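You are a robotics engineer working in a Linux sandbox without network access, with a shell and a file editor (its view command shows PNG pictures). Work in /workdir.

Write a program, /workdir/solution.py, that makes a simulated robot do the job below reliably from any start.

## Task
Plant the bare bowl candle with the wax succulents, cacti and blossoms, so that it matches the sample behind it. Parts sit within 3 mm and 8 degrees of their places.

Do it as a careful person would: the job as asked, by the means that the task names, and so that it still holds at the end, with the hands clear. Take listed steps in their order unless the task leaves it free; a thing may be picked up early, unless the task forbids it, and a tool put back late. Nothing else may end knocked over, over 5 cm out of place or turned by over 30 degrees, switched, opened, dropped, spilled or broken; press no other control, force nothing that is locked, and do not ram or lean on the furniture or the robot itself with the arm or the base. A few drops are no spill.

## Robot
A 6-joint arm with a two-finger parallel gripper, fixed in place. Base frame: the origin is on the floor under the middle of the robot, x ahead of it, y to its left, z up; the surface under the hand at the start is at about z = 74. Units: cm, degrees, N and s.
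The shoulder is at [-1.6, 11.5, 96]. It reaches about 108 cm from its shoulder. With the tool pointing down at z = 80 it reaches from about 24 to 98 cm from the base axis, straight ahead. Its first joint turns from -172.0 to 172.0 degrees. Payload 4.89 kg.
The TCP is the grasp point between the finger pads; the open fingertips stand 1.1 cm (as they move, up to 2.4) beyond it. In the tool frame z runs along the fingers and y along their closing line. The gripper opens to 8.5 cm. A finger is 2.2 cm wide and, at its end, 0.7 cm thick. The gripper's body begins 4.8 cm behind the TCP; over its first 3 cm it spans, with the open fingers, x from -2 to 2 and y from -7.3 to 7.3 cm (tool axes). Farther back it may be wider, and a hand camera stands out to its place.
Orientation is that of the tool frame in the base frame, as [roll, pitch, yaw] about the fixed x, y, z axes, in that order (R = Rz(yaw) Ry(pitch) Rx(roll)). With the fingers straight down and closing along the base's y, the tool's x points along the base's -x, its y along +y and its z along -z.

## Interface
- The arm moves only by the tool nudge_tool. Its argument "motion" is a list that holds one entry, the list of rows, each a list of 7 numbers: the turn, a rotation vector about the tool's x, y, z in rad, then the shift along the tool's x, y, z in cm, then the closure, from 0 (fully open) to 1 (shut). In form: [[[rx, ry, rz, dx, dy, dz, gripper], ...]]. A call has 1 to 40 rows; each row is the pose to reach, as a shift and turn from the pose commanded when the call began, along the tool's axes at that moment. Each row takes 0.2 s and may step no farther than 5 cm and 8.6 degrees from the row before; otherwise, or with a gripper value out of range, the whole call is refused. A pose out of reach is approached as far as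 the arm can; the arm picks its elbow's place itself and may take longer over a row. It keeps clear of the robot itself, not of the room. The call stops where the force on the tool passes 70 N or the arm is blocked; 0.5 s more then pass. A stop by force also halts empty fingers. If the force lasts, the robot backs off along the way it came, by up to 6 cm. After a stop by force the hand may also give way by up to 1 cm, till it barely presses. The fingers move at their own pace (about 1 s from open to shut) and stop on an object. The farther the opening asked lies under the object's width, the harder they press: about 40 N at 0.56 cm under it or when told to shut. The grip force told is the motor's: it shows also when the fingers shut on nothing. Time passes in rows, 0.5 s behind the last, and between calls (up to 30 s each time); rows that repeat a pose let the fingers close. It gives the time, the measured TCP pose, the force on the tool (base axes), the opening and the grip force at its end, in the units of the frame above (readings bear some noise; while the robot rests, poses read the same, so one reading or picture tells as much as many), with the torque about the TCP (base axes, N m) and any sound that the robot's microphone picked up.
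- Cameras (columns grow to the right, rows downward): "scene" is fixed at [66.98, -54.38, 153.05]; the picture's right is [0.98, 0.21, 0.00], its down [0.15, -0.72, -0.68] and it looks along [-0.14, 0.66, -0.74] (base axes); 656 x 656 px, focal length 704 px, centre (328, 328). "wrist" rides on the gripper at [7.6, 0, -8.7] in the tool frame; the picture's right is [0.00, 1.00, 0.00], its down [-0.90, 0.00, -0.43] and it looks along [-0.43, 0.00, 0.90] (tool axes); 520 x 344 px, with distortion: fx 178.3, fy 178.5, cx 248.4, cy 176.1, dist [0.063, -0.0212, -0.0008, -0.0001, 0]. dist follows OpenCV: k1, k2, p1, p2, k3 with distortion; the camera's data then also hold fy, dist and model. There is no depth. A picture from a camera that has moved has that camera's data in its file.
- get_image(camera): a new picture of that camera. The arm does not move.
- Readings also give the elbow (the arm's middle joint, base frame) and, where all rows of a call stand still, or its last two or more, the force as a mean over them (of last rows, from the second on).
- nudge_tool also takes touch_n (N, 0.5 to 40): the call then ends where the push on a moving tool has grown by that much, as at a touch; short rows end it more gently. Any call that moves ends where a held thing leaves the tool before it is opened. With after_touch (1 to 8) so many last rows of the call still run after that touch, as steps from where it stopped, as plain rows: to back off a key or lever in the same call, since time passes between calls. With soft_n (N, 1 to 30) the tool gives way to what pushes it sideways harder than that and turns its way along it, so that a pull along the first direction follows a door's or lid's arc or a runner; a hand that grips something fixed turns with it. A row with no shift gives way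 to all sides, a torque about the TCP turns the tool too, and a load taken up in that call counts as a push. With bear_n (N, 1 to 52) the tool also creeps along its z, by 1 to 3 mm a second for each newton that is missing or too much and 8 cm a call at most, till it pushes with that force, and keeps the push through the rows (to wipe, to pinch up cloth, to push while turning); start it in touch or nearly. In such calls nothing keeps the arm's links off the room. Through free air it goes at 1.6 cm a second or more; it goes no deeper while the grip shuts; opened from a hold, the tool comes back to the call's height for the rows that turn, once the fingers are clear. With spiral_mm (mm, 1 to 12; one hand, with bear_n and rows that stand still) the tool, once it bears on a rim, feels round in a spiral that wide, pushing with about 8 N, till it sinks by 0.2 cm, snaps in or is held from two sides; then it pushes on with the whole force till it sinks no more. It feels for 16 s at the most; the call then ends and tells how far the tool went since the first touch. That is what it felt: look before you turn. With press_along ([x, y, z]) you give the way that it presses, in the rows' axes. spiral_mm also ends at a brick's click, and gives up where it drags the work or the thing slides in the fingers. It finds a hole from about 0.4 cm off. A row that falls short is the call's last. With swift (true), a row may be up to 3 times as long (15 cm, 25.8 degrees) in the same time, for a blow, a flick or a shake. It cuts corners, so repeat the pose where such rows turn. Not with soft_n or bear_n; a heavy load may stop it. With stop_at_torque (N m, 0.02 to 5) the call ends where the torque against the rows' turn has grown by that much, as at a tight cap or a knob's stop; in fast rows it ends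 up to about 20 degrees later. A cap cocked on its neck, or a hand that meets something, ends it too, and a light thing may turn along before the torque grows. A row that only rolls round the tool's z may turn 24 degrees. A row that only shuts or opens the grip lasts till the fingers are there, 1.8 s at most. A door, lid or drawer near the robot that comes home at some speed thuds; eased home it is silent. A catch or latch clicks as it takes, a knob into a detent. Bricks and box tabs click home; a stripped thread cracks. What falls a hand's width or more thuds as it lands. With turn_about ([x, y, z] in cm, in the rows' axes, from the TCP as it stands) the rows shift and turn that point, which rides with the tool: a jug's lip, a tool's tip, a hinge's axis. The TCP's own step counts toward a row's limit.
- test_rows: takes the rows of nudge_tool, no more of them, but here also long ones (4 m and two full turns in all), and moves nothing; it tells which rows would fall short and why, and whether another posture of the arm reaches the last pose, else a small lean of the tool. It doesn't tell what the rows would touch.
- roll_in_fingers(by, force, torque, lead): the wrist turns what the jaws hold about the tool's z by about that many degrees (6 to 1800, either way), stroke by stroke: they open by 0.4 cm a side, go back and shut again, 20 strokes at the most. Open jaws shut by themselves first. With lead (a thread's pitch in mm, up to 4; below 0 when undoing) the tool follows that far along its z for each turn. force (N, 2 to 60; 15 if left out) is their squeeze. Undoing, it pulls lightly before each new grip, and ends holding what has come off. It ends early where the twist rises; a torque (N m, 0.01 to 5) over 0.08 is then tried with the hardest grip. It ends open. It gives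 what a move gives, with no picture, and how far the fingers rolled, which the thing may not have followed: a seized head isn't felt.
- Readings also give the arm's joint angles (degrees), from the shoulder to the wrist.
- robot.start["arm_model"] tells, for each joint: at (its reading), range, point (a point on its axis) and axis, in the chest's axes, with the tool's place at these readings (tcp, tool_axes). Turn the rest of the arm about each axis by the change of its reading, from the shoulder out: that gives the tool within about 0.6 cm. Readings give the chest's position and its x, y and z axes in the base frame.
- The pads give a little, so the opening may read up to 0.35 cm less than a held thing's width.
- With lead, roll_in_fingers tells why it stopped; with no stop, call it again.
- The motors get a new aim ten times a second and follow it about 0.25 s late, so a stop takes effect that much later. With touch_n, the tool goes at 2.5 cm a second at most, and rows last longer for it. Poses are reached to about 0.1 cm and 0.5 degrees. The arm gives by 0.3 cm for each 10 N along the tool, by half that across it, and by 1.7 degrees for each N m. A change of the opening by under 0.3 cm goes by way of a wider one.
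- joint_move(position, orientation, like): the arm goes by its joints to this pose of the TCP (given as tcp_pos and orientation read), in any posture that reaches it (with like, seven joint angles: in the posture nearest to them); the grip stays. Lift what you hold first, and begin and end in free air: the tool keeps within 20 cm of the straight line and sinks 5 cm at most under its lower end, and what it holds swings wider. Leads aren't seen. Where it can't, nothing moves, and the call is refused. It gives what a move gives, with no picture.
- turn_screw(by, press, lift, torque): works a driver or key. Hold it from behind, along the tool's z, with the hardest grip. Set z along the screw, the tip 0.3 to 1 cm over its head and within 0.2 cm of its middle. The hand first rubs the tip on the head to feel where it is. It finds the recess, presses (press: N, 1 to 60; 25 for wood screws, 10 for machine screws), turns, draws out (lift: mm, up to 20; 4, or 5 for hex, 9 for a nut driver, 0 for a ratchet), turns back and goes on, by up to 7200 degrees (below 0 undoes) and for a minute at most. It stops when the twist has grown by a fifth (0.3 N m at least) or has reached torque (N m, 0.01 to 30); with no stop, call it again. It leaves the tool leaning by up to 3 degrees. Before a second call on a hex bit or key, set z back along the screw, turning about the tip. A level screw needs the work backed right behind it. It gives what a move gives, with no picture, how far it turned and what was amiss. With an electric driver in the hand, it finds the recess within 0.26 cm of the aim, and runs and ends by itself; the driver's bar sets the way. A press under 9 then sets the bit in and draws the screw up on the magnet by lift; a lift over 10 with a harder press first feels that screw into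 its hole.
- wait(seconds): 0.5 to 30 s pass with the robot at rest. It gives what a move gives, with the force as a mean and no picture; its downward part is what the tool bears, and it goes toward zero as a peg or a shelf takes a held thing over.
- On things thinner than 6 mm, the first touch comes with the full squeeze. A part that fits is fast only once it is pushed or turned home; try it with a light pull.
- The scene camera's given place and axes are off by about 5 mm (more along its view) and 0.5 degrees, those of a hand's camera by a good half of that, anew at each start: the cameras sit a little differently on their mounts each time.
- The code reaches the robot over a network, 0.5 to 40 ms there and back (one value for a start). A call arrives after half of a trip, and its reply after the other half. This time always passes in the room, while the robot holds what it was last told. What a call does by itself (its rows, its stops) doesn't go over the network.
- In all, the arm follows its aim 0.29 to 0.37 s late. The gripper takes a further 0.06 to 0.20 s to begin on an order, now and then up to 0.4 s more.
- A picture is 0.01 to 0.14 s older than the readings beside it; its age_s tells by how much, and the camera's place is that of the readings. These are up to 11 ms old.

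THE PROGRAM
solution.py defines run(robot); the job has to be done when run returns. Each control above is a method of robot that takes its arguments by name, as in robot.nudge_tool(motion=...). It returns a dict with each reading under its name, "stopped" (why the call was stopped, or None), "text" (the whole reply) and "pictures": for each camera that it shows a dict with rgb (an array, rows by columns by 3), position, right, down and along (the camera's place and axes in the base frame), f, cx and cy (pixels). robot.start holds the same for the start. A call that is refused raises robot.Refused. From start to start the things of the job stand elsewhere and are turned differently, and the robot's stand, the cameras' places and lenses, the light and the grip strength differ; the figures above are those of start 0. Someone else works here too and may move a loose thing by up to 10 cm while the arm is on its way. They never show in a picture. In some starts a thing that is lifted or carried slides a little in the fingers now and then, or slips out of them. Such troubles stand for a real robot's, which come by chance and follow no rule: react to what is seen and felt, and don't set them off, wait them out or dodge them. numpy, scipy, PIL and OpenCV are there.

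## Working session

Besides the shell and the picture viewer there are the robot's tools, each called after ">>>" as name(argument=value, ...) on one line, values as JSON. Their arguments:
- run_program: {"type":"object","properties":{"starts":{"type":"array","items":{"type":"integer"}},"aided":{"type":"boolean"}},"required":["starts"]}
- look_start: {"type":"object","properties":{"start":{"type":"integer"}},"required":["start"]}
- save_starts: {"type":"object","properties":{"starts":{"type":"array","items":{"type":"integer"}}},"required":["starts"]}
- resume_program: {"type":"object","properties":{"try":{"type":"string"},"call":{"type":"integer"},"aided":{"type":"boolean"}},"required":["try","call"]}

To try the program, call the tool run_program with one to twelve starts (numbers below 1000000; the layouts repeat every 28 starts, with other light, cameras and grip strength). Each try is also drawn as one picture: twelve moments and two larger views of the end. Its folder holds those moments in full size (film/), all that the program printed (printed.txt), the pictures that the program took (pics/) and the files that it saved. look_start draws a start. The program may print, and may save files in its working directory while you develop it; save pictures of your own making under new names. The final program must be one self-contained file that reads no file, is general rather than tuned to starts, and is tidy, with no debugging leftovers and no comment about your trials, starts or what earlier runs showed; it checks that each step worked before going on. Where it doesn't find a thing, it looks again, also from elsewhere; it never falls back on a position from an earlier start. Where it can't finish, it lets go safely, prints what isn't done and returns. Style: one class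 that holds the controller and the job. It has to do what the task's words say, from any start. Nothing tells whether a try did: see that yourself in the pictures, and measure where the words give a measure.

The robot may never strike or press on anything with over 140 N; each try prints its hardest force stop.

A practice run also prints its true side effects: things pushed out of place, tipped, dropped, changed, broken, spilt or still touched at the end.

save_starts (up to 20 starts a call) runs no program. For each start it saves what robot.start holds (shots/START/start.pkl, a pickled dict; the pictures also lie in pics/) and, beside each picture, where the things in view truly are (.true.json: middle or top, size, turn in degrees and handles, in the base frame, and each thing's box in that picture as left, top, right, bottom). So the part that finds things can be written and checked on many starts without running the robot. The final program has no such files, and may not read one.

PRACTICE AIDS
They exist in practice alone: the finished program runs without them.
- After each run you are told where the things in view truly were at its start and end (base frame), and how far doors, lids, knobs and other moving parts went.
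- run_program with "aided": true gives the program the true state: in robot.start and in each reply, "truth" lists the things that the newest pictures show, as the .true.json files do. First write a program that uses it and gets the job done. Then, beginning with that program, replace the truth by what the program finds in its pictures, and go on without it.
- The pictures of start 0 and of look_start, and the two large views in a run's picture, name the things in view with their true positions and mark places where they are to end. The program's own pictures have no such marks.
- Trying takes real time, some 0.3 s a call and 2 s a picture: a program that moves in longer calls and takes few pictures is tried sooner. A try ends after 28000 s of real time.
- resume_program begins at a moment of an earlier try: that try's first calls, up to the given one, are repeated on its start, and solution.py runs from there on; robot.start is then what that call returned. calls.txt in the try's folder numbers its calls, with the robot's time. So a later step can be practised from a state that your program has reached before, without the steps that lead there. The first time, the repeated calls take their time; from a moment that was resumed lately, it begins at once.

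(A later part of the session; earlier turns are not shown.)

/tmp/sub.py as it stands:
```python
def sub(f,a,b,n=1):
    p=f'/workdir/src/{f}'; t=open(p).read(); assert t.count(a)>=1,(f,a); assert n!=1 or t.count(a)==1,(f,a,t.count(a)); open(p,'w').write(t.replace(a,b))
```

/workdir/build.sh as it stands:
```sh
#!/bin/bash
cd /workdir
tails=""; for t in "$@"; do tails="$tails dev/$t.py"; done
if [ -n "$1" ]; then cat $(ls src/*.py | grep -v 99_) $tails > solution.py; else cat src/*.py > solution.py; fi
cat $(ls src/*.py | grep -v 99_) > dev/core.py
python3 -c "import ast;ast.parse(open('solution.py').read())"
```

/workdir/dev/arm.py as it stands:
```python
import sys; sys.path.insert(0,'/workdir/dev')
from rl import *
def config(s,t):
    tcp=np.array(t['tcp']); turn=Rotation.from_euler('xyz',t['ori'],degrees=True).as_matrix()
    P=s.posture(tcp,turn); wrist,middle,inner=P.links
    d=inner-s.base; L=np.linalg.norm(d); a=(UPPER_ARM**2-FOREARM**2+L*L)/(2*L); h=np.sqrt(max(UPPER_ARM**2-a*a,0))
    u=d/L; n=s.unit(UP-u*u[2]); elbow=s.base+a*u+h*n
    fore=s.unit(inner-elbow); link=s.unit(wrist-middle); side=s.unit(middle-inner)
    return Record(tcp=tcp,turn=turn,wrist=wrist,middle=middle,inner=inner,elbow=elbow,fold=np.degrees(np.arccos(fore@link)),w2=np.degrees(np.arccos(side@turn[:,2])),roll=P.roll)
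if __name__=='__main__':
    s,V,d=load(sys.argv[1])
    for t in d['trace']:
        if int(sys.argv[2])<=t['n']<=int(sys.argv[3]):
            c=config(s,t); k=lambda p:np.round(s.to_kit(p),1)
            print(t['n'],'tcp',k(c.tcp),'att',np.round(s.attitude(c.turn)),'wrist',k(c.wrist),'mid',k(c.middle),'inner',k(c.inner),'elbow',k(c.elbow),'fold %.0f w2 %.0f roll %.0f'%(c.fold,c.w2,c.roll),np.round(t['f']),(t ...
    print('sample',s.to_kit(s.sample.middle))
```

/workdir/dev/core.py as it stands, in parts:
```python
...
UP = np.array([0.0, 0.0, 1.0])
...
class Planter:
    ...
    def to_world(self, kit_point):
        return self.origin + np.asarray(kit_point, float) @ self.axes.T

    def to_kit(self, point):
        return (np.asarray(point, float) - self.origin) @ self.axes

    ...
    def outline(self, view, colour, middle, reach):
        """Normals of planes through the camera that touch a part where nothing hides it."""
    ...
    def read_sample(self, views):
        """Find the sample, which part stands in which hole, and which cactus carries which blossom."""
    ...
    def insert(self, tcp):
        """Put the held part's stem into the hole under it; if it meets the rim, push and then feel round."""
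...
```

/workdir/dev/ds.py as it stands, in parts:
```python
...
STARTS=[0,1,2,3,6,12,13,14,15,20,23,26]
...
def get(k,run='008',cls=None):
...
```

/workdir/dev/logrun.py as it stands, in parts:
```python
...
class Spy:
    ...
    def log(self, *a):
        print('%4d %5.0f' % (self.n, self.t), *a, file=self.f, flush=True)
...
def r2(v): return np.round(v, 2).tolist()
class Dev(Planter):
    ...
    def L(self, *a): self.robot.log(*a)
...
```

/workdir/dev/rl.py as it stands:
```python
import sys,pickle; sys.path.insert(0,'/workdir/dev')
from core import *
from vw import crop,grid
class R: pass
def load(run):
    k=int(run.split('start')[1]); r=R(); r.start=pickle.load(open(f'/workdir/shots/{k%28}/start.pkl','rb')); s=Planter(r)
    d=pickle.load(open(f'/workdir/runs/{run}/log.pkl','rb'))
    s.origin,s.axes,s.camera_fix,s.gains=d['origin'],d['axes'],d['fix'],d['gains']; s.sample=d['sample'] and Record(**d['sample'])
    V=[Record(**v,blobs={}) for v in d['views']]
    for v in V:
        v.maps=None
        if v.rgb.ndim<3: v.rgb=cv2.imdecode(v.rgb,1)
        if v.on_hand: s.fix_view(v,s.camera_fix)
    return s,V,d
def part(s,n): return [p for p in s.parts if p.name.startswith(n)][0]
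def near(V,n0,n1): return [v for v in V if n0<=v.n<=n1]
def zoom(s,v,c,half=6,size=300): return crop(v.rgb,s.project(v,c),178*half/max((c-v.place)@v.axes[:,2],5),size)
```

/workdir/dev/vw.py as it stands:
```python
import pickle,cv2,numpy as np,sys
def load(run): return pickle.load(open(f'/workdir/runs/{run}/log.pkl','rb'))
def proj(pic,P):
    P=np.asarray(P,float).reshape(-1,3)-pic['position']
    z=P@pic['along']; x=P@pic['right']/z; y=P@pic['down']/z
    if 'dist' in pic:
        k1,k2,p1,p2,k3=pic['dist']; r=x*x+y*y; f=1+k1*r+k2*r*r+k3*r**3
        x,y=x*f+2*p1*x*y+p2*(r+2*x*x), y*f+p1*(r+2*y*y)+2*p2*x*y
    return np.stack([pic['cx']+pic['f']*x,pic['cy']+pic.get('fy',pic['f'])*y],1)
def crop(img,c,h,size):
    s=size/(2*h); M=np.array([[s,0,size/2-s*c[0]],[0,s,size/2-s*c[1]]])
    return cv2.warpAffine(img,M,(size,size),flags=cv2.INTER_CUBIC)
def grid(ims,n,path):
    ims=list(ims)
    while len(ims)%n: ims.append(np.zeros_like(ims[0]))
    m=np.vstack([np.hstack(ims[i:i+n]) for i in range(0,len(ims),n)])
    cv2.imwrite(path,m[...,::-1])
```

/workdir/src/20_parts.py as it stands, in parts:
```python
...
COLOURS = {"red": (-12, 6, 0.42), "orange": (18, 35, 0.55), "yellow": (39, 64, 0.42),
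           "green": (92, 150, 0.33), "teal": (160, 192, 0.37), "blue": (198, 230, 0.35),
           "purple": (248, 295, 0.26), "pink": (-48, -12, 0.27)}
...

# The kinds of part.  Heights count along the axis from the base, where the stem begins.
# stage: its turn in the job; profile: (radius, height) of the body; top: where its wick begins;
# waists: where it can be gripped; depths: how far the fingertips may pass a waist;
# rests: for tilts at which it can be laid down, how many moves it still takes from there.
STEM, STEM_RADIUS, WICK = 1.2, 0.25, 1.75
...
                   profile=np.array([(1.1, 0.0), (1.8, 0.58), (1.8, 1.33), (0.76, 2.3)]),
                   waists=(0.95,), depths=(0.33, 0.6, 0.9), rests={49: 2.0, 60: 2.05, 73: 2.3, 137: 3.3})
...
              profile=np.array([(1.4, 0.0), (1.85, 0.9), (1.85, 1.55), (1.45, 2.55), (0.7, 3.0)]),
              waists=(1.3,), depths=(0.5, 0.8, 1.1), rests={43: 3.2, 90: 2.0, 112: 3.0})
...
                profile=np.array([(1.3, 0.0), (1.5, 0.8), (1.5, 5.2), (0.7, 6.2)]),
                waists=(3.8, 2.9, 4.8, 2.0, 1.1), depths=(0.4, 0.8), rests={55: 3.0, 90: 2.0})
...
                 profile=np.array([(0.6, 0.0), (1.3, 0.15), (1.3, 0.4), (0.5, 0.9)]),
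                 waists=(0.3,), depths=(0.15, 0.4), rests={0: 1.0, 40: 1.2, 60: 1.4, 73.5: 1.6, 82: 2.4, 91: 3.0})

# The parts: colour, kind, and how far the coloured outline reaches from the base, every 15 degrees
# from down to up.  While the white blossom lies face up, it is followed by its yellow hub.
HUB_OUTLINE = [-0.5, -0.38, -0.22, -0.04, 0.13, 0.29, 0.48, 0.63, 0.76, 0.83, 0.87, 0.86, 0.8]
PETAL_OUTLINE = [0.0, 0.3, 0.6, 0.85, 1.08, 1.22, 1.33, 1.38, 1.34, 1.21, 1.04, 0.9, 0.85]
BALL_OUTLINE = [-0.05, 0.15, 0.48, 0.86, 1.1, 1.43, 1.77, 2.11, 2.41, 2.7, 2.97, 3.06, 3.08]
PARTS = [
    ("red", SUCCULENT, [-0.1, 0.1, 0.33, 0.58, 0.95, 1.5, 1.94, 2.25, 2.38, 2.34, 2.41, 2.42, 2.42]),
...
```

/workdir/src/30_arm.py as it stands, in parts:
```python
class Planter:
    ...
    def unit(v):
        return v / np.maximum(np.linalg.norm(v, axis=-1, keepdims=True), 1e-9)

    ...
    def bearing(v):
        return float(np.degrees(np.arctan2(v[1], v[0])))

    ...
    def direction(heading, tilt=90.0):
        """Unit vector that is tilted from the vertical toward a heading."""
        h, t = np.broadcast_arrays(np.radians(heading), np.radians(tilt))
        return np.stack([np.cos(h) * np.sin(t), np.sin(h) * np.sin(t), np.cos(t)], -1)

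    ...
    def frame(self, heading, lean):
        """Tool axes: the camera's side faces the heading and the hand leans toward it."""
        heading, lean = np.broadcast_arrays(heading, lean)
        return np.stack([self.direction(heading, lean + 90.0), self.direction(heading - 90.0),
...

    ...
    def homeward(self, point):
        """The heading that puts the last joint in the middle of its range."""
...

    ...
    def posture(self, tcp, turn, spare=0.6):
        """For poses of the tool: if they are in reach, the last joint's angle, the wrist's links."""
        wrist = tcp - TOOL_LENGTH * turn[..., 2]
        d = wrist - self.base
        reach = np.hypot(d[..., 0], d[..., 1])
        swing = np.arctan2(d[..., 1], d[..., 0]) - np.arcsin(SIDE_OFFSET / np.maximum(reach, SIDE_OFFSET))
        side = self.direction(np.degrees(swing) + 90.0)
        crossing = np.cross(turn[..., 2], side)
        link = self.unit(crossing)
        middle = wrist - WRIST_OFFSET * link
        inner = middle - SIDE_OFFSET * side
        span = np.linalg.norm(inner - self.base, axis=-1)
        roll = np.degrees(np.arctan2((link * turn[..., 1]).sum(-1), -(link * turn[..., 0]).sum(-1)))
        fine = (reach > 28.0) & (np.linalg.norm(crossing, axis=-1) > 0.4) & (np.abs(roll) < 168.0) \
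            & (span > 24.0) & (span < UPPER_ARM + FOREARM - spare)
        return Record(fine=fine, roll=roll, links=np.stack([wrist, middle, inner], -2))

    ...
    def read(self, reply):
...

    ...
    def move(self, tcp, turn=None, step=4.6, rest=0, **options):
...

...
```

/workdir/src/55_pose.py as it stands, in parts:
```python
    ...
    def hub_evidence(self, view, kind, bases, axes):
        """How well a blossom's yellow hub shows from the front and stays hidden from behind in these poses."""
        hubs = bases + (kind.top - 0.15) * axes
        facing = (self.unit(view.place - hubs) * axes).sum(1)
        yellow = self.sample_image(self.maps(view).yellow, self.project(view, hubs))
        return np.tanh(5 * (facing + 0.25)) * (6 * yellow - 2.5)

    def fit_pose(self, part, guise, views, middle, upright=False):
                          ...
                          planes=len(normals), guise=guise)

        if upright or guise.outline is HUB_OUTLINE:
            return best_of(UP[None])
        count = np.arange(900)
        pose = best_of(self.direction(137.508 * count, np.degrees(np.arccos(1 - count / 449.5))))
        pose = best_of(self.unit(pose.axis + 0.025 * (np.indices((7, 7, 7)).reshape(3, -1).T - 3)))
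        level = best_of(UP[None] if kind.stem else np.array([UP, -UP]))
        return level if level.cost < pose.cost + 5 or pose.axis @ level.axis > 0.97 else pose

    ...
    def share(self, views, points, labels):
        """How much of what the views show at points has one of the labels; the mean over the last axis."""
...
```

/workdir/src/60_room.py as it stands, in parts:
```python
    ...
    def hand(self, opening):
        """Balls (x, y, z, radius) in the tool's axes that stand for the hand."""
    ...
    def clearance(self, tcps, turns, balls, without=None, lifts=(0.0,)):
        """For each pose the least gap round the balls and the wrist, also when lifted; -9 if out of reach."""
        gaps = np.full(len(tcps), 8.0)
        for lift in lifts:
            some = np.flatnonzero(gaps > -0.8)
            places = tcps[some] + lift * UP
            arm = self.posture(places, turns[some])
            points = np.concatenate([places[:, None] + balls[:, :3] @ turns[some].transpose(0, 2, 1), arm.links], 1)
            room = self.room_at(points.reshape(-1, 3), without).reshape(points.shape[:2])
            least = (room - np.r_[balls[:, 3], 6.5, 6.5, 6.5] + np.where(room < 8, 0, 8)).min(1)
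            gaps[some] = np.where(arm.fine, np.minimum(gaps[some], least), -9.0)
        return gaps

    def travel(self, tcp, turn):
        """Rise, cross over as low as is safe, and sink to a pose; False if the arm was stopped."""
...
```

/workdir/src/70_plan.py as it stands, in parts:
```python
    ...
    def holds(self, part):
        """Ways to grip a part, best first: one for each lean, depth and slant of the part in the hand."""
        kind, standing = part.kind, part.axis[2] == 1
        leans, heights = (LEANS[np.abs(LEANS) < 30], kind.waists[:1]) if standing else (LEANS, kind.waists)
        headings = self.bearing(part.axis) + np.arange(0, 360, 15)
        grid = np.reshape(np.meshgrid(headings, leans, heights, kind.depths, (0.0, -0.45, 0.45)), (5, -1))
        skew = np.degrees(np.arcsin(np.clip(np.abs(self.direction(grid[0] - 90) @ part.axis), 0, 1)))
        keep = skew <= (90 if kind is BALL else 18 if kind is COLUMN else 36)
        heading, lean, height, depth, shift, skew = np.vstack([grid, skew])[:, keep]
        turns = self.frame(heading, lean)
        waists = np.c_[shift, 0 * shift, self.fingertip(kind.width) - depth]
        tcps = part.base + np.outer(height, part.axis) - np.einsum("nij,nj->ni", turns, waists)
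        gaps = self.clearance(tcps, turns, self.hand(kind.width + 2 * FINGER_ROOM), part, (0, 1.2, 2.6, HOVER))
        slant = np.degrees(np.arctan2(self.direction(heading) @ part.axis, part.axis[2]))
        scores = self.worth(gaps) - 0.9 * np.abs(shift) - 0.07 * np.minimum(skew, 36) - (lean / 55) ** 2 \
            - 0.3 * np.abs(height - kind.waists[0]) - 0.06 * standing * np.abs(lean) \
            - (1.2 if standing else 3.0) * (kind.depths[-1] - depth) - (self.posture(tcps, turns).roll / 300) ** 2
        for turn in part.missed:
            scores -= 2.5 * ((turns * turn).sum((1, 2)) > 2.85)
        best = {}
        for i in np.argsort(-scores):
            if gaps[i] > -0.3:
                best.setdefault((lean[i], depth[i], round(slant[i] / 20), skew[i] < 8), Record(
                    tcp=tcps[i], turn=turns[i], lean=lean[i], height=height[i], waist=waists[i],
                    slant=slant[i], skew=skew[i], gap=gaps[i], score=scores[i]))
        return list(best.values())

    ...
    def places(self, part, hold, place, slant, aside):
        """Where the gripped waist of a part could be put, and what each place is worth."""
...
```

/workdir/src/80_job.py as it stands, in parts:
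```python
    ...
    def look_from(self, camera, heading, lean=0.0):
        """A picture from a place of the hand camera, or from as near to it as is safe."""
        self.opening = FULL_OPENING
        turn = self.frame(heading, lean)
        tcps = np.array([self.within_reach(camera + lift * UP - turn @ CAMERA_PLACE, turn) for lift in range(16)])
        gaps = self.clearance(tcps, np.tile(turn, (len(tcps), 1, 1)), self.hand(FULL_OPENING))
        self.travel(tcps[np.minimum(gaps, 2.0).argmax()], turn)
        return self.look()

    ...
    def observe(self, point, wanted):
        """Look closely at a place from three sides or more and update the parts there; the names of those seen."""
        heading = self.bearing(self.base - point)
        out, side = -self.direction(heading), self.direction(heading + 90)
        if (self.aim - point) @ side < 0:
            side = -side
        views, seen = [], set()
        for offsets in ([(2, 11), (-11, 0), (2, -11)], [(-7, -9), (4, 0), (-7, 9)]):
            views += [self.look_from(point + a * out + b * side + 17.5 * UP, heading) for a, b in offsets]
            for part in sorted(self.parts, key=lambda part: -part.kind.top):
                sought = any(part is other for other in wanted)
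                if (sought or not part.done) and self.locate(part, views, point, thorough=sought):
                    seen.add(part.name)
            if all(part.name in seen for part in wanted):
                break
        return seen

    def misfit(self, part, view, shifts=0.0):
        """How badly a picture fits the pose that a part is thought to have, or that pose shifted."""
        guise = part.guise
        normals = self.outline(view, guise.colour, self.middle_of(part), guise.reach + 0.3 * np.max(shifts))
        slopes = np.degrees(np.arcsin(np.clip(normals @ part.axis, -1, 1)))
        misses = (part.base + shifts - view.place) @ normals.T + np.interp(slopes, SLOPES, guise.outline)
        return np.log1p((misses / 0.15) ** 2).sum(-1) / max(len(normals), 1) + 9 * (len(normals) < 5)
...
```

```bash
cd /workdir && grep -h "stopped:" runs/01[1-6]*/log.txt | cut -c24-90 | sed 's/row [0-9]*//' | sort | uniq -c | sort -rn | head; grep -l "blocked" runs/01[1-6]*/log.txt; cat > /tmp/a.py <<'E'
import sys,glob; sys.path.insert(0,'/workdir/dev')
from arm import *
def seg(P,a,b):
    d=b-a; t=np.clip((P-a)@d/(d@d),0,1); return np.linalg.norm(P-a-t[:,None]*d,axis=1)
rows=[]
for f in sorted(glob.glob('/workdir/runs/016*/log.pkl')):
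    run=f.split('/')[-2]; s,V,d=load(run)
    for t in d['trace']:
        c=config(s,t); H=s.hand(t['w']); P=c.tcp+H[:,:3]@c.turn.T
        g=seg(P,c.elbow,c.inner)-H[:,3]; g2=seg(P,c.inner,c.middle)-H[:,3]
        rows.append((round(g.min(),1),round(g2.min(),1),run[-3:],t['n'],H[g.argmin(),:3].round(1).tolist(),round(c.fold),round(c.w2),round(float(c.roll)),'blocked' in (t['stopped'] or '')))
rows.sort(); seen=set()
for r in rows:
    k=(r[2],r[0],r[-1])
    if k not in seen and len(seen)<14: seen.add(k); print(r)
E
python3 /tmp/a.py; python3 - <<'E'
import pickle
d=pickle.load(open('/workdir/shots/0/start.pkl','rb')); print(d.keys()); print(d['arm_model']); print(d['joint angles'])
E
```

```text
      4 stopped in : the held thing left the tool; the commanded pose 
      1 stopped in : the held thing left the tool; the commanded pose
      1 stopped in : the arm was blocked (forearm on something outside
      1 stopped in : the arm was blocked (arm near the robot's body); 
runs/016_start341/log.txt
runs/016_start345/log.txt
(np.float64(2.9), np.float64(5.7), '330', 331, [8.1, 0.0, -9.8], 68, 141, -12, False)
(np.float64(3.3), np.float64(5.7), '330', 330, [8.1, 0.0, -9.8], 64, 141, -12, False)
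(np.float64(3.5), np.float64(3.9), '338', 362, [8.1, 0.0, -9.8], 44, 148, -16, False)
(np.float64(3.5), np.float64(5.7), '347', 328, [8.1, 0.0, -9.8], 63, 140, -12, False)
(np.float64(3.6), np.float64(3.8), '338', 357, [8.1, 0.0, -9.8], 38, 149, -17, False)
(np.float64(3.6), np.float64(5.7), '330', 326, [8.1, 0.0, -9.8], 61, 140, -12, False)
(np.float64(3.7), np.float64(5.9), '341', 285, [8.1, 0.0, -9.8], 73, 131, -9, False)
(np.float64(4.0), np.float64(5.7), '347', 327, [8.1, 0.0, -9.8], 58, 140, -12, False)
(np.float64(4.1), np.float64(5.7), '347', 323, [8.1, 0.0, -9.8], 56, 140, -12, False)
(np.float64(4.3), np.float64(5.9), '330', 251, [8.1, 0.0, -9.8], 67, 132, -9, False)
(np.float64(4.4), np.float64(5.8), '344', 289, [8.1, 0.0, -9.8], 57, 138, -11, False)
(np.float64(4.4), np.float64(5.9), '341', 284, [8.1, 0.0, -9.8], 68, 131, -9, False)
(np.float64(4.5), np.float64(5.9), '341', 280, [8.1, 0.0, -9.8], 66, 131, -9, False)
(np.float64(4.8), np.float64(5.9), '330', 250, [8.1, 0.0, -9.8], 63, 132, -9, False)
dict_keys(['stopped', 'text', 'time', 'tcp_pos', 'orientation', 'contact_force', 'ft_torque', 'grip_width', 'gripper_force', 'joint angles', 'elbow', 'chest position', 'chest axes', 'pictures', 'arm_model'])
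{'at': [33.51, -11.06, 0.0, 112.12, 101.07, 90.0, 33.5], 'range': [[-170.0, 170.0], [-95.0, 112.0], [0.0, 0.0], [2.0, 164.0], [-66.0, 273.0], [-170.0, 170.0], [-175.0, 175.0]], 'point': [[6.0, 0.0, 0.0], [-1.62, 11.51, 0.0], [-1.62, 11.51, 0.0], [-1.18, -3.92, 41.71], [30.9, 17.32, 34.19], [23.88, 27.91, 34.19], [32.22, 33.43, 24.19]], 'axis': [[0.0, 0.0, 1.0], [-0.5521, 0.8338, 0.0], [0.0, 0.0, 0.0], [-0.5521, 0.8338, 0.0], [0.5521, -0.8338, 0.0], [-0.8338, -0.5521, 0.0], [0.0, 0.0, -1.0]], 'slides': [False, False, False, False, False, False, False], 'tcp': [32.22, 33.43, 9.98], 'tool_axes': [[-1.0, -0.0001, 0.0], [-0.0001, 1.0, 0.0], [0.0, 0.0, -1.0]]}
[33.5, -11.1, 0.0, 112.1, 101.1, 90.0, 33.5]
```

```bash
cd /workdir && sed -i 's/rows.sort(); seen=set()/rows.sort(key=lambda r:r[1]); seen=set()/; s/k=(r\[2\],r\[0\],r\[-1\])/k=(r[2],r[1],r[-1])/; s/H\[g.argmin()/H[g2.argmin()/; s/round(g.min(),1),round(g2.min(),1)/float(round(g.min(),1)),float(round(g2.min(),1))/' /tmp/a.py && python3 /tmp/a.py; grep -n "" runs/016_start345/calls.txt | sed -n 349,356p; python3 - <<'E'
import pickle
d=pickle.load(open('/workdir/runs/016_start345/log.pkl','rb'))
for t in d['trace']:
    if 349<=t['n']<=357 or t['n']==1000: print(t['n'],t['tcp'],t['ori'],t['stopped'])
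E
```

```text
(3.6, 3.8, '338', 357, [8.1, 0.0, -9.8], 38, 149, -17, False)
(3.5, 3.9, '338', 362, [8.1, 0.0, -9.8], 44, 148, -16, False)
(3.6, 4.0, '338', 361, [8.1, 0.0, -9.8], 41, 148, -16, False)
(5.0, 5.0, '330', 437, [8.1, 0.0, -9.8], 15, 138, -36, False)
(5.1, 5.1, '330', 431, [8.1, 0.0, -9.8], 19, 137, -35, False)
(8.0, 5.5, '345', 349, [0.0, 0.0, -19.0], 117, 150, -152, True)
(7.2, 5.5, '345', 351, [0.0, 0.0, -19.0], 104, 153, -142, False)
(5.6, 5.6, '333', 537, [8.1, 0.0, -9.8], 5, 141, -64, False)
(3.6, 5.7, '330', 326, [0.0, 0.0, -19.0], 61, 140, -12, False)
(8.7, 5.7, '341', 324, [0.0, 0.0, -19.0], 113, 143, -134, False)
(5.7, 5.7, '345', 233, [8.1, 0.0, -9.8], 3, 134, -44, False)
(4.1, 5.7, '347', 323, [0.0, 0.0, -19.0], 56, 140, -12, False)
(5.1, 5.8, '344', 284, [0.0, 0.0, -19.0], 49, 138, -12, False)
(5.1, 5.9, '330', 246, [0.0, 0.0, -19.0], 61, 132, -9, False)
349:349 619.3 s nudge_tool
350:350 619.3 s get_image
351:351 620.4 s nudge_tool
352:352 620.5 s get_image
353:353 621.4 s nudge_tool
354:354 621.4 s get_image
355:355 622.5 s nudge_tool
356:356 622.5 s get_image
349 [64.64, 3.38, 100.64] [-179.2, -74.7, -53.9] stopped in row 4: the arm was blocked (arm near the robot's body); the commanded pose is now the measured one
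351 [64.57, 3.27, 100.64] [-179.6, -72.3, -58.1] None
353 [64.57, 3.26, 100.64] [-179.6, -72.3, -58.0] None
355 [64.57, 3.26, 100.64] [-179.6, -72.3, -58.0] None
357 [64.57, 3.26, 100.64] [-179.6, -72.3, -58.0] None
```

```bash
cd /workdir && python3 - <<'E'
import sys; sys.path.insert(0,'/tmp')
from sub import sub
# kinds
s=open('/workdir/src/20_parts.py').read()
a=s.index('# The kinds of part.'); b=s.index('# The parts: colour')
s=s[:a]+'''# The kinds of part.  Heights count along the axis from the base, where the stem begins.
# stage: its turn in the job; profile: (radius, height) of the body; top: where its wick begins;
# waists: where it can be gripped; depths: how far the fingertips may pass a waist; shifts: how far
# beside the middle of the pads the waist may sit; skew: how far off square the fingers may close;
# rests: for tilts at which it can be laid down, how many moves it still takes from there.
STEM, STEM_RADIUS, WICK = 1.2, 0.25, 1.75
SUCCULENT = Record(name="succulent", stage=0, width=3.56, top=2.3, stem=STEM, wick=0.0,
                   profile=np.array([(1.1, 0.0), (1.8, 0.58), (1.8, 1.33), (0.76, 2.3)]),
                   waists=(0.95,), depths=(0.33, 0.6, 0.9), shifts=(0.0, -0.45, 0.45), skew=36,
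                   rests={49: 2.0, 60: 2.05, 73: 2.3, 137: 3.3})
BALL = Record(name="ball cactus", stage=1, width=3.67, top=3.0, stem=STEM, wick=WICK,
              profile=np.array([(1.4, 0.0), (1.85, 0.9), (1.85, 1.55), (1.45, 2.55), (0.7, 3.0)]),
              waists=(1.3,), depths=(0.5, 0.8, 1.1), shifts=(0.0, -0.45, 0.45), skew=90,
              rests={43: 3.2, 90: 2.0, 112: 3.0})
COLUMN = Record(name="column cactus", stage=1, width=2.93, top=6.2, stem=STEM, wick=WICK,
                profile=np.array([(1.3, 0.0), (1.5, 0.8), (1.5, 5.2), (0.7, 6.2)]),
                waists=(3.8, 2.9, 4.8, 2.0, 1.1), depths=(0.4, 0.8), shifts=(0.0, -0.45, 0.45), skew=18,
                rests={55: 3.0, 90: 2.0})
BLOSSOM = Record(name="blossom", stage=2, width=2.56, top=0.9, stem=0.0, wick=0.0,
                 profile=np.array([(0.6, 0.0), (1.3, 0.15), (1.3, 0.4), (0.5, 0.9)]),
                 waists=(0.3,), depths=(0.15, 0.4), shifts=(0.0, -0.45, 0.45, -0.75, 0.75), skew=16,
                 rests={0: 1.0, 40: 1.2, 60: 1.4, 73.5: 1.6, 82: 2.4, 91: 3.0})

'''+s[b:]
open('/workdir/src/20_parts.py','w').write(s)
sub('70_plan.py','kind.depths, (0.0, -0.45, 0.45))','kind.depths, kind.shifts)')
sub('70_plan.py','''        keep = skew <= (90 if kind is BALL else 18 if kind is COLUMN else 36)
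        heading, lean, height, depth, shift, skew = np.vstack([grid, skew])[:, keep]''','''        heading, lean, height, depth, shift, skew = np.vstack([grid, skew])[:, skew <= kind.skew]''')
sub('70_plan.py','''            scores -= 2.5 * ((turns * turn).sum((1, 2)) > 2.85)''','''            scores -= 2.5 * ((turns * turn).sum((1, 2)) > 2.85) + (lean / 45) ** 2''')
# hub evidence, snapping
sub('55_pose.py','np.tanh(5 * (facing + 0.25))','np.clip(4 * facing + 1, -1, 1)')
sub('55_pose.py','''        return level if level.cost < pose.cost + 5 or pose.axis @ level.axis > 0.97 else pose''','''        nearly_level = pose.axis @ level.axis > np.cos(np.radians(14 if kind.stem else 30))
        return level if nearly_level or level.cost < pose.cost + 5 else pose''')
# arm
sub('30_arm.py','''        crossing = np.cross(turn[..., 2], side)
        link = self.unit(crossing)
''','''        link = self.unit(np.cross(turn[..., 2], side))
        bend = np.degrees(np.arccos(np.clip((turn[..., 2] * side).sum(-1), -1, 1)))
''')
sub('30_arm.py','''        fine = (reach > 28.0) & (np.linalg.norm(crossing, axis=-1) > 0.4) & (np.abs(roll) < 168.0) \\''','''        fine = (reach > 28.0) & (bend > 24.0) & (bend < 148.0) & (np.abs(roll) < 168.0) \\''')
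sub('60_room.py','''            points = np.concatenate([places[:, None] + balls[:, :3] @ turns[some].transpose(0, 2, 1), arm.links], 1)
''','''            hands = places[:, None] + balls[:, :3] @ turns[some].transpose(0, 2, 1)
            points = np.concatenate([hands, arm.links - np.outer([0, 0.5, 1.5], UP)], 1)
''')
sub('60_room.py','np.r_[balls[:, 3], 6.5, 6.5, 6.5]','np.r_[balls[:, 3], 6.5, 7.0, 7.5]')
open('/workdir/src/30_arm.py','a').write('''
    def unfold(self):
        """Get out of a posture in which the arm is stuck: rise, then go by the joints to an upright pose."""
        level = self.origin[2] + 24
        self.move(np.r_[self.aim[:2], max(level, self.aim[2])], step=2.0)
        place = self.base + 55 * self.direction(self.bearing(self.aim - self.base))
        place[2], turn = level + 4, self.frame(self.homeward(place), 0)
        if self.tcp[2] < level - 10:
            raise RuntimeError("the arm is stuck")
        angles = Rotation.from_matrix(turn).as_euler("xyz", degrees=True)
        like = [self.bearing(place - self.base), *self.robot.start["joint angles"][1:6], 0.0]
        self.read(self.robot.joint_move(position=place.tolist(), orientation=angles.tolist(), like=like))
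        self.aim, self.aim_turn, self.wanted_turn = self.tcp, self.turn, turn
''')
sub('80_job.py','''        self.travel(tcps[np.minimum(gaps, 2.0).argmax()], turn)
''','''        tcp = tcps[np.minimum(gaps, 2.0).argmax()]
        if not (self.travel(tcp, turn) or self.travel(tcp, turn)):
            self.unfold()
            self.travel(tcp, turn)
''')
sub('80_job.py','''                    seen.add(part.name)
            if all(part.name in seen for part in wanted):
                break
        return seen
''','''                    seen.add(part.name)
            if all(part.name in seen for part in wanted):
                return seen
        return seen | {part.name for part in wanted if part.done and self.shows(part, views)}

    def shows(self, part, views):
        """Whether the colour of a standing part shows where it is thought to be, though too little of its outline."""
        heights = np.linspace(0.45, 0.85, 12) * part.kind.top
        points = part.base + 0.4 * part.guise.outline[6] * self.direction(np.arange(12) * 150) + np.outer(heights, UP)
        return part.guise.colour in COLOURS and self.share(views, points, [list(COLOURS).index(part.guise.colour)]) > 0.4
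''')
E
./build.sh; awk 'length>120{print FILENAME": "FNR}' src/*.py; cat dev/t_plan.py | head -40; python3 dev/t_bl.py | grep -c BAD
```

```text
src/80_job.py: 61
import sys,time; sys.path.insert(0,'/workdir/dev')
from t_find import *
for k in (map(int,sys.argv[1:]) if sys.argv[1:] else STARTS):
    s,V,T=get(k); s.read_sample([v for v in V if v.tag=='sample'])
    vs=[v for v in V if v.on_hand]
    for p in sorted(s.parts,key=lambda p:-p.reach): s.locate(p,vs,s.sightings(p,vs))
    for p in s.parts:
        for it in range(5):
            t0=time.time(); pl=s.plan(p); dt=time.time()-t0
            if pl is None: print(k,p.name,'NO PLAN'); break
            h=pl.hold; ax=pl.turn@h.turn.T@p.axis
            if pl.place!='seat' or pl.gap<.15 or h.lean or dt>3 or sys.argv[1:]:
              print(k,p.name[:12].ljust(12),'tilt %3.0f'%s.tilt_of(p.axis),'lean %3.0f->%3.0f'%(h.lean,s.attitude(pl.turn)[1]),pl.place,'%3.0f'%s.tilt_of(ax),'skew %.0f'%h.skew,'h',h.height,'d %.2f sh %.2f'%(s.fingertip(p.kind.width)-h.waist[2],h.waist[0]),'gaps %.2f %.2f'%(h.gap,pl.gap),'t %.1f'%dt)
            p.axis=UP if pl.place!='table' else ax; p.base=pl.waist-h.height*p.axis
            if p.kind is SUCCULENT and 55<s.tilt_of(p.axis)<80: p.axis=s.direction(s.bearing(p.axis),49); p.base=np.r_[p.base[:2],75.0]
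            if pl.place=='seat': p.done=True; break
6
```

```bash
cd /workdir && python3 - <<'E'
import sys; sys.path.insert(0,'/tmp')
from sub import sub
sub('80_job.py','''        """Whether the colour of a standing part shows where it is thought to be, though too little of its outline."""
        heights = np.linspace(0.45, 0.85, 12) * part.kind.top
        points = part.base + 0.4 * part.guise.outline[6] * self.direction(np.arange(12) * 150) + np.outer(heights, UP)
        return part.guise.colour in COLOURS and self.share(views, points, [list(COLOURS).index(part.guise.colour)]) > 0.4
''','''        """Whether a planted part's colour shows in its place."""
        guise = part.guises[0]
        heights = np.outer(np.linspace(0.45, 0.85, 12), part.kind.top * UP)
        points = part.base + heights + 0.6 * guise.outline[6] * self.direction(150 * np.arange(12))
        return self.share(views, points, [list(COLOURS).index(guise.colour)]) > 0.4
''')
E
./build.sh; cat dev/ds.py | head -30; head -20 dev/t_find.py
```

```text
import sys,pickle,glob,importlib; sys.path.insert(0,'/workdir/dev')
from core import *
from vw import crop,grid
STARTS=[0,1,2,3,6,12,13,14,15,20,23,26]
class R: pass
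def get(k,run='008',cls=None):
    r=R(); r.start=pickle.load(open(f'/workdir/shots/{k%28}/start.pkl','rb')); s=(cls or Planter)(r)
    d=pickle.load(open(f'/workdir/runs/{run}_start{k}/log.pkl','rb'))
    s.origin,s.axes,s.camera_fix=d['origin']-[0,0,0.02 if run=='008' else 0],d['axes'],d['fix']
    V=[Record(**v) for v in d['views']]
    for v in V:
        v.labels=None; v.blobs={}; v.paleness=None
        if v.on_hand: s.fix_view(v,s.camera_fix)
    s.balance_white([v for v in V if v.tag=='cal'])
    return s,V,d['truth']
import sys,time; sys.path.insert(0,'/workdir/dev')
from ds import *
def tname(p): w=p.name.split(' ',1); return w[0]+' wax '+w[1]
if __name__=='__main__':
  for k in STARTS:
    s,V,T=get(k); t0=time.time()
    ok=s.read_sample([v for v in V if v.tag=='sample']); t=T['sample bowl candle']
    print(k,ok,(s.sample.middle-t['centre'])[:2].round(2),round(s.wrap(s.sample.heading-t['yaw']-90),1),''.join(str(p.hole) for p in s.parts[:9]),[p.carrier.name[:6] for p in s.parts[9:]],round(time.time()-t0,1),end=' ')
    vs=[v for v in V if v.tag in('sample','cal','survey')]; t0=time.time()
    for p in sorted(s.parts,key=lambda p:-p.reach):
        ok=s.locate(p,vs,s.sightings(p,vs)); t=T[tname(p)]
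        if not ok: print('MISSING',p.name,end='; '); continue
        e=np.linalg.norm(p.base+p.axis*(t['size'][2]/2-p.kind.stem)-t['centre'])
        if e>.3 or abs(s.tilt_of(p.axis)-t['tilt'])>10: print(p.name,e.round(2),t['tilt'],round(s.tilt_of(p.axis)),end='; ')
    print(round(time.time()-t0,1))
```

```bash
cd /workdir && mkdir -p /tmp/old && cat $(ls dev/src_014/*.py | grep -v 99_) > /tmp/old/core.py && cp dev/ds.py dev/t_find.py dev/t_plan.py dev/vw.py /tmp/old/ && sed -i "s#/workdir/dev#/tmp/old#" /tmp/old/*.py && sed -i 's/v.labels=None; v.blobs={}; v.paleness=None/v.maps=None; v.blobs={}/' dev/ds.py && sed -i 's/key=lambda p:-p.reach/key=lambda p:-p.kind.top/; s/s.locate(p,vs,s.sightings(p,vs))/s.locate(p,vs)/' dev/t_find.py dev/t_plan.py && (python3 /tmp/old/t_plan.py > /tmp/plan_old.txt 2>&1 & python3 dev/t_plan.py > /tmp/plan_new.txt 2>&1 & python3 dev/t_find.py; wait); wc -l /tmp/plan_*.txt; diff <(sed 's/ t [0-9.]*$//' /tmp/plan_old.txt) <(sed 's/ t [0-9.]*$//' /tmp/plan_new.txt) | grep '^[<>]' | head -50
```

```text
0 True [-0.18 -0.09] -0.0 204635178 ['green ', 'pink b'] 0.4 3.1
1 True [-0.05  0.07] 0.0 204635178 ['green ', 'pink b'] 0.6 orange ball cactus 7.0 112 0; 4.3
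2 True [-0.03 -0.02] -0.2 204635178 ['green ', 'pink b'] 0.7 4.5
3 True [0.02 0.01] -0.4 204635178 ['green ', 'pink b'] 0.8 4.1
6 True [-0.05  0.02] -0.4 204635178 ['green ', 'pink b'] 0.7 pink ball cactus 8.3 90 0; 4.2
12 True [-0.12  0.05] -0.3 204635178 ['green ', 'pink b'] 0.7 4.4
13 True [-0.06  0.02] 0.4 204635178 ['green ', 'pink b'] 0.7 3.9
14 True [-0.01 -0.01] -0.2 204635178 ['green ', 'pink b'] 0.9 4.3
15 True [-0.07 -0.  ] -0.1 204635178 ['green ', 'pink b'] 0.7 5.0
20 True [0.06 0.11] 0.2 204635178 ['green ', 'pink b'] 1.0 4.2
23 False [-0.  0.] -0.3 204635178 ['green ', 'pink b'] 0.6 3.2
26 True [-0.04  0.02] 0.4 204635178 ['green ', 'pink b'] 0.9 4.6
  49 /tmp/plan_new.txt
  49 /tmp/plan_old.txt
  98 total
```

```bash
cd /workdir && head -3 /tmp/plan_new.txt; cat > /tmp/a.py <<'E'
import sys; sys.path.insert(0,sys.argv[1])
from ds import *
import core
orig=core.linear_sum_assignment
def spy(m):
    c=orig(m); sc=-m
    if len(m)==2: print(np.round(sc[c],2),'other',np.round(np.where(sc==sc[c][:,None],0,sc).max(1),2))
    else: print(' min',sc[c].min().round(2),end=' ')
    return c
core.linear_sum_assignment=spy
for k in STARTS:
    s,V,T=get(k); print(k,end=' '); s.read_sample([v for v in V if v.tag=='sample'])
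E
python3 /tmp/a.py /tmp/old; python3 /tmp/a.py /workdir/dev | grep '^23'
```

```text
0 red succulen tilt 178 lean -62-> 45 table  73 skew 2 h 0.95 d 0.60 sh -0.45 gaps 0.42 0.31 t 2.4
0 red succulen tilt  49 lean  -9-> 40 holder   0 skew 0 h 0.95 d 0.90 sh 0.00 gaps 0.55 0.55 t 1.6
0 blue succule tilt  49 lean   0->-49 holder   0 skew 0 h 0.95 d 0.90 sh 0.00 gaps 0.57 0.57 t 1.5
0  min 0.5 [0.74 1.06] other [0.   0.15]
1  min 0.67 [0.82 1.08] other [0.   0.26]
2  min 0.53 [0.86 1.08] other [0.   0.18]
3  min 0.68 [0.89 1.09] other [0.   0.11]
6  min 0.5 [0.85 1.1 ] other [0.   0.16]
12  min 0.91 [0.79 1.08] other [0.   0.19]
13  min 0.84 [0.85 1.05] other [0.   0.22]
14  min 0.83 [0.82 1.09] other [0.   0.09]
15  min 0.76 [0.79 1.1 ] other [0.   0.19]
20  min 0.55 [0.87 0.98] other [0.   0.17]
23  min 0.64 [0.81 0.1 ] other [0.   0.14]
26  min 0.67 [0.77 1.08] other [0.   0.18]
23  min 0.64 [0.81 0.1 ] other [0.   0.14]
```

```bash
cd /workdir && cat >> dev/flip_part.py <<'E'
    def study_sample(self):
        views = super().study_sample()
        if self.robot.start['pictures']['wrist']['rgb'].sum() % 2:
            at = self.to_world([0.8, -1.3, 21.6])
            self.move(at, self.frame(self.homeward(at), 0)); self.move(at, self.frame(-45 + self.bearing(self.axes[:, 0]), 0)); self.move(at, self.frame(-45 + self.bearing(self.axes[:, 0]), -80))
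            ok = self.move(at, self.frame(-90 + self.bearing(self.axes[:, 0]), -75)); self.L('JAM', ok, self.reply['joint angles'])
        return views
    def unfold(self):
        self.L('UNFOLD', self.reply['joint angles']); super().unfold(); self.L('   ->', self.reply['joint angles'], r2(self.to_kit(self.tcp)))
E
./build.sh logrun flip_part
```

```text
(no output)
```

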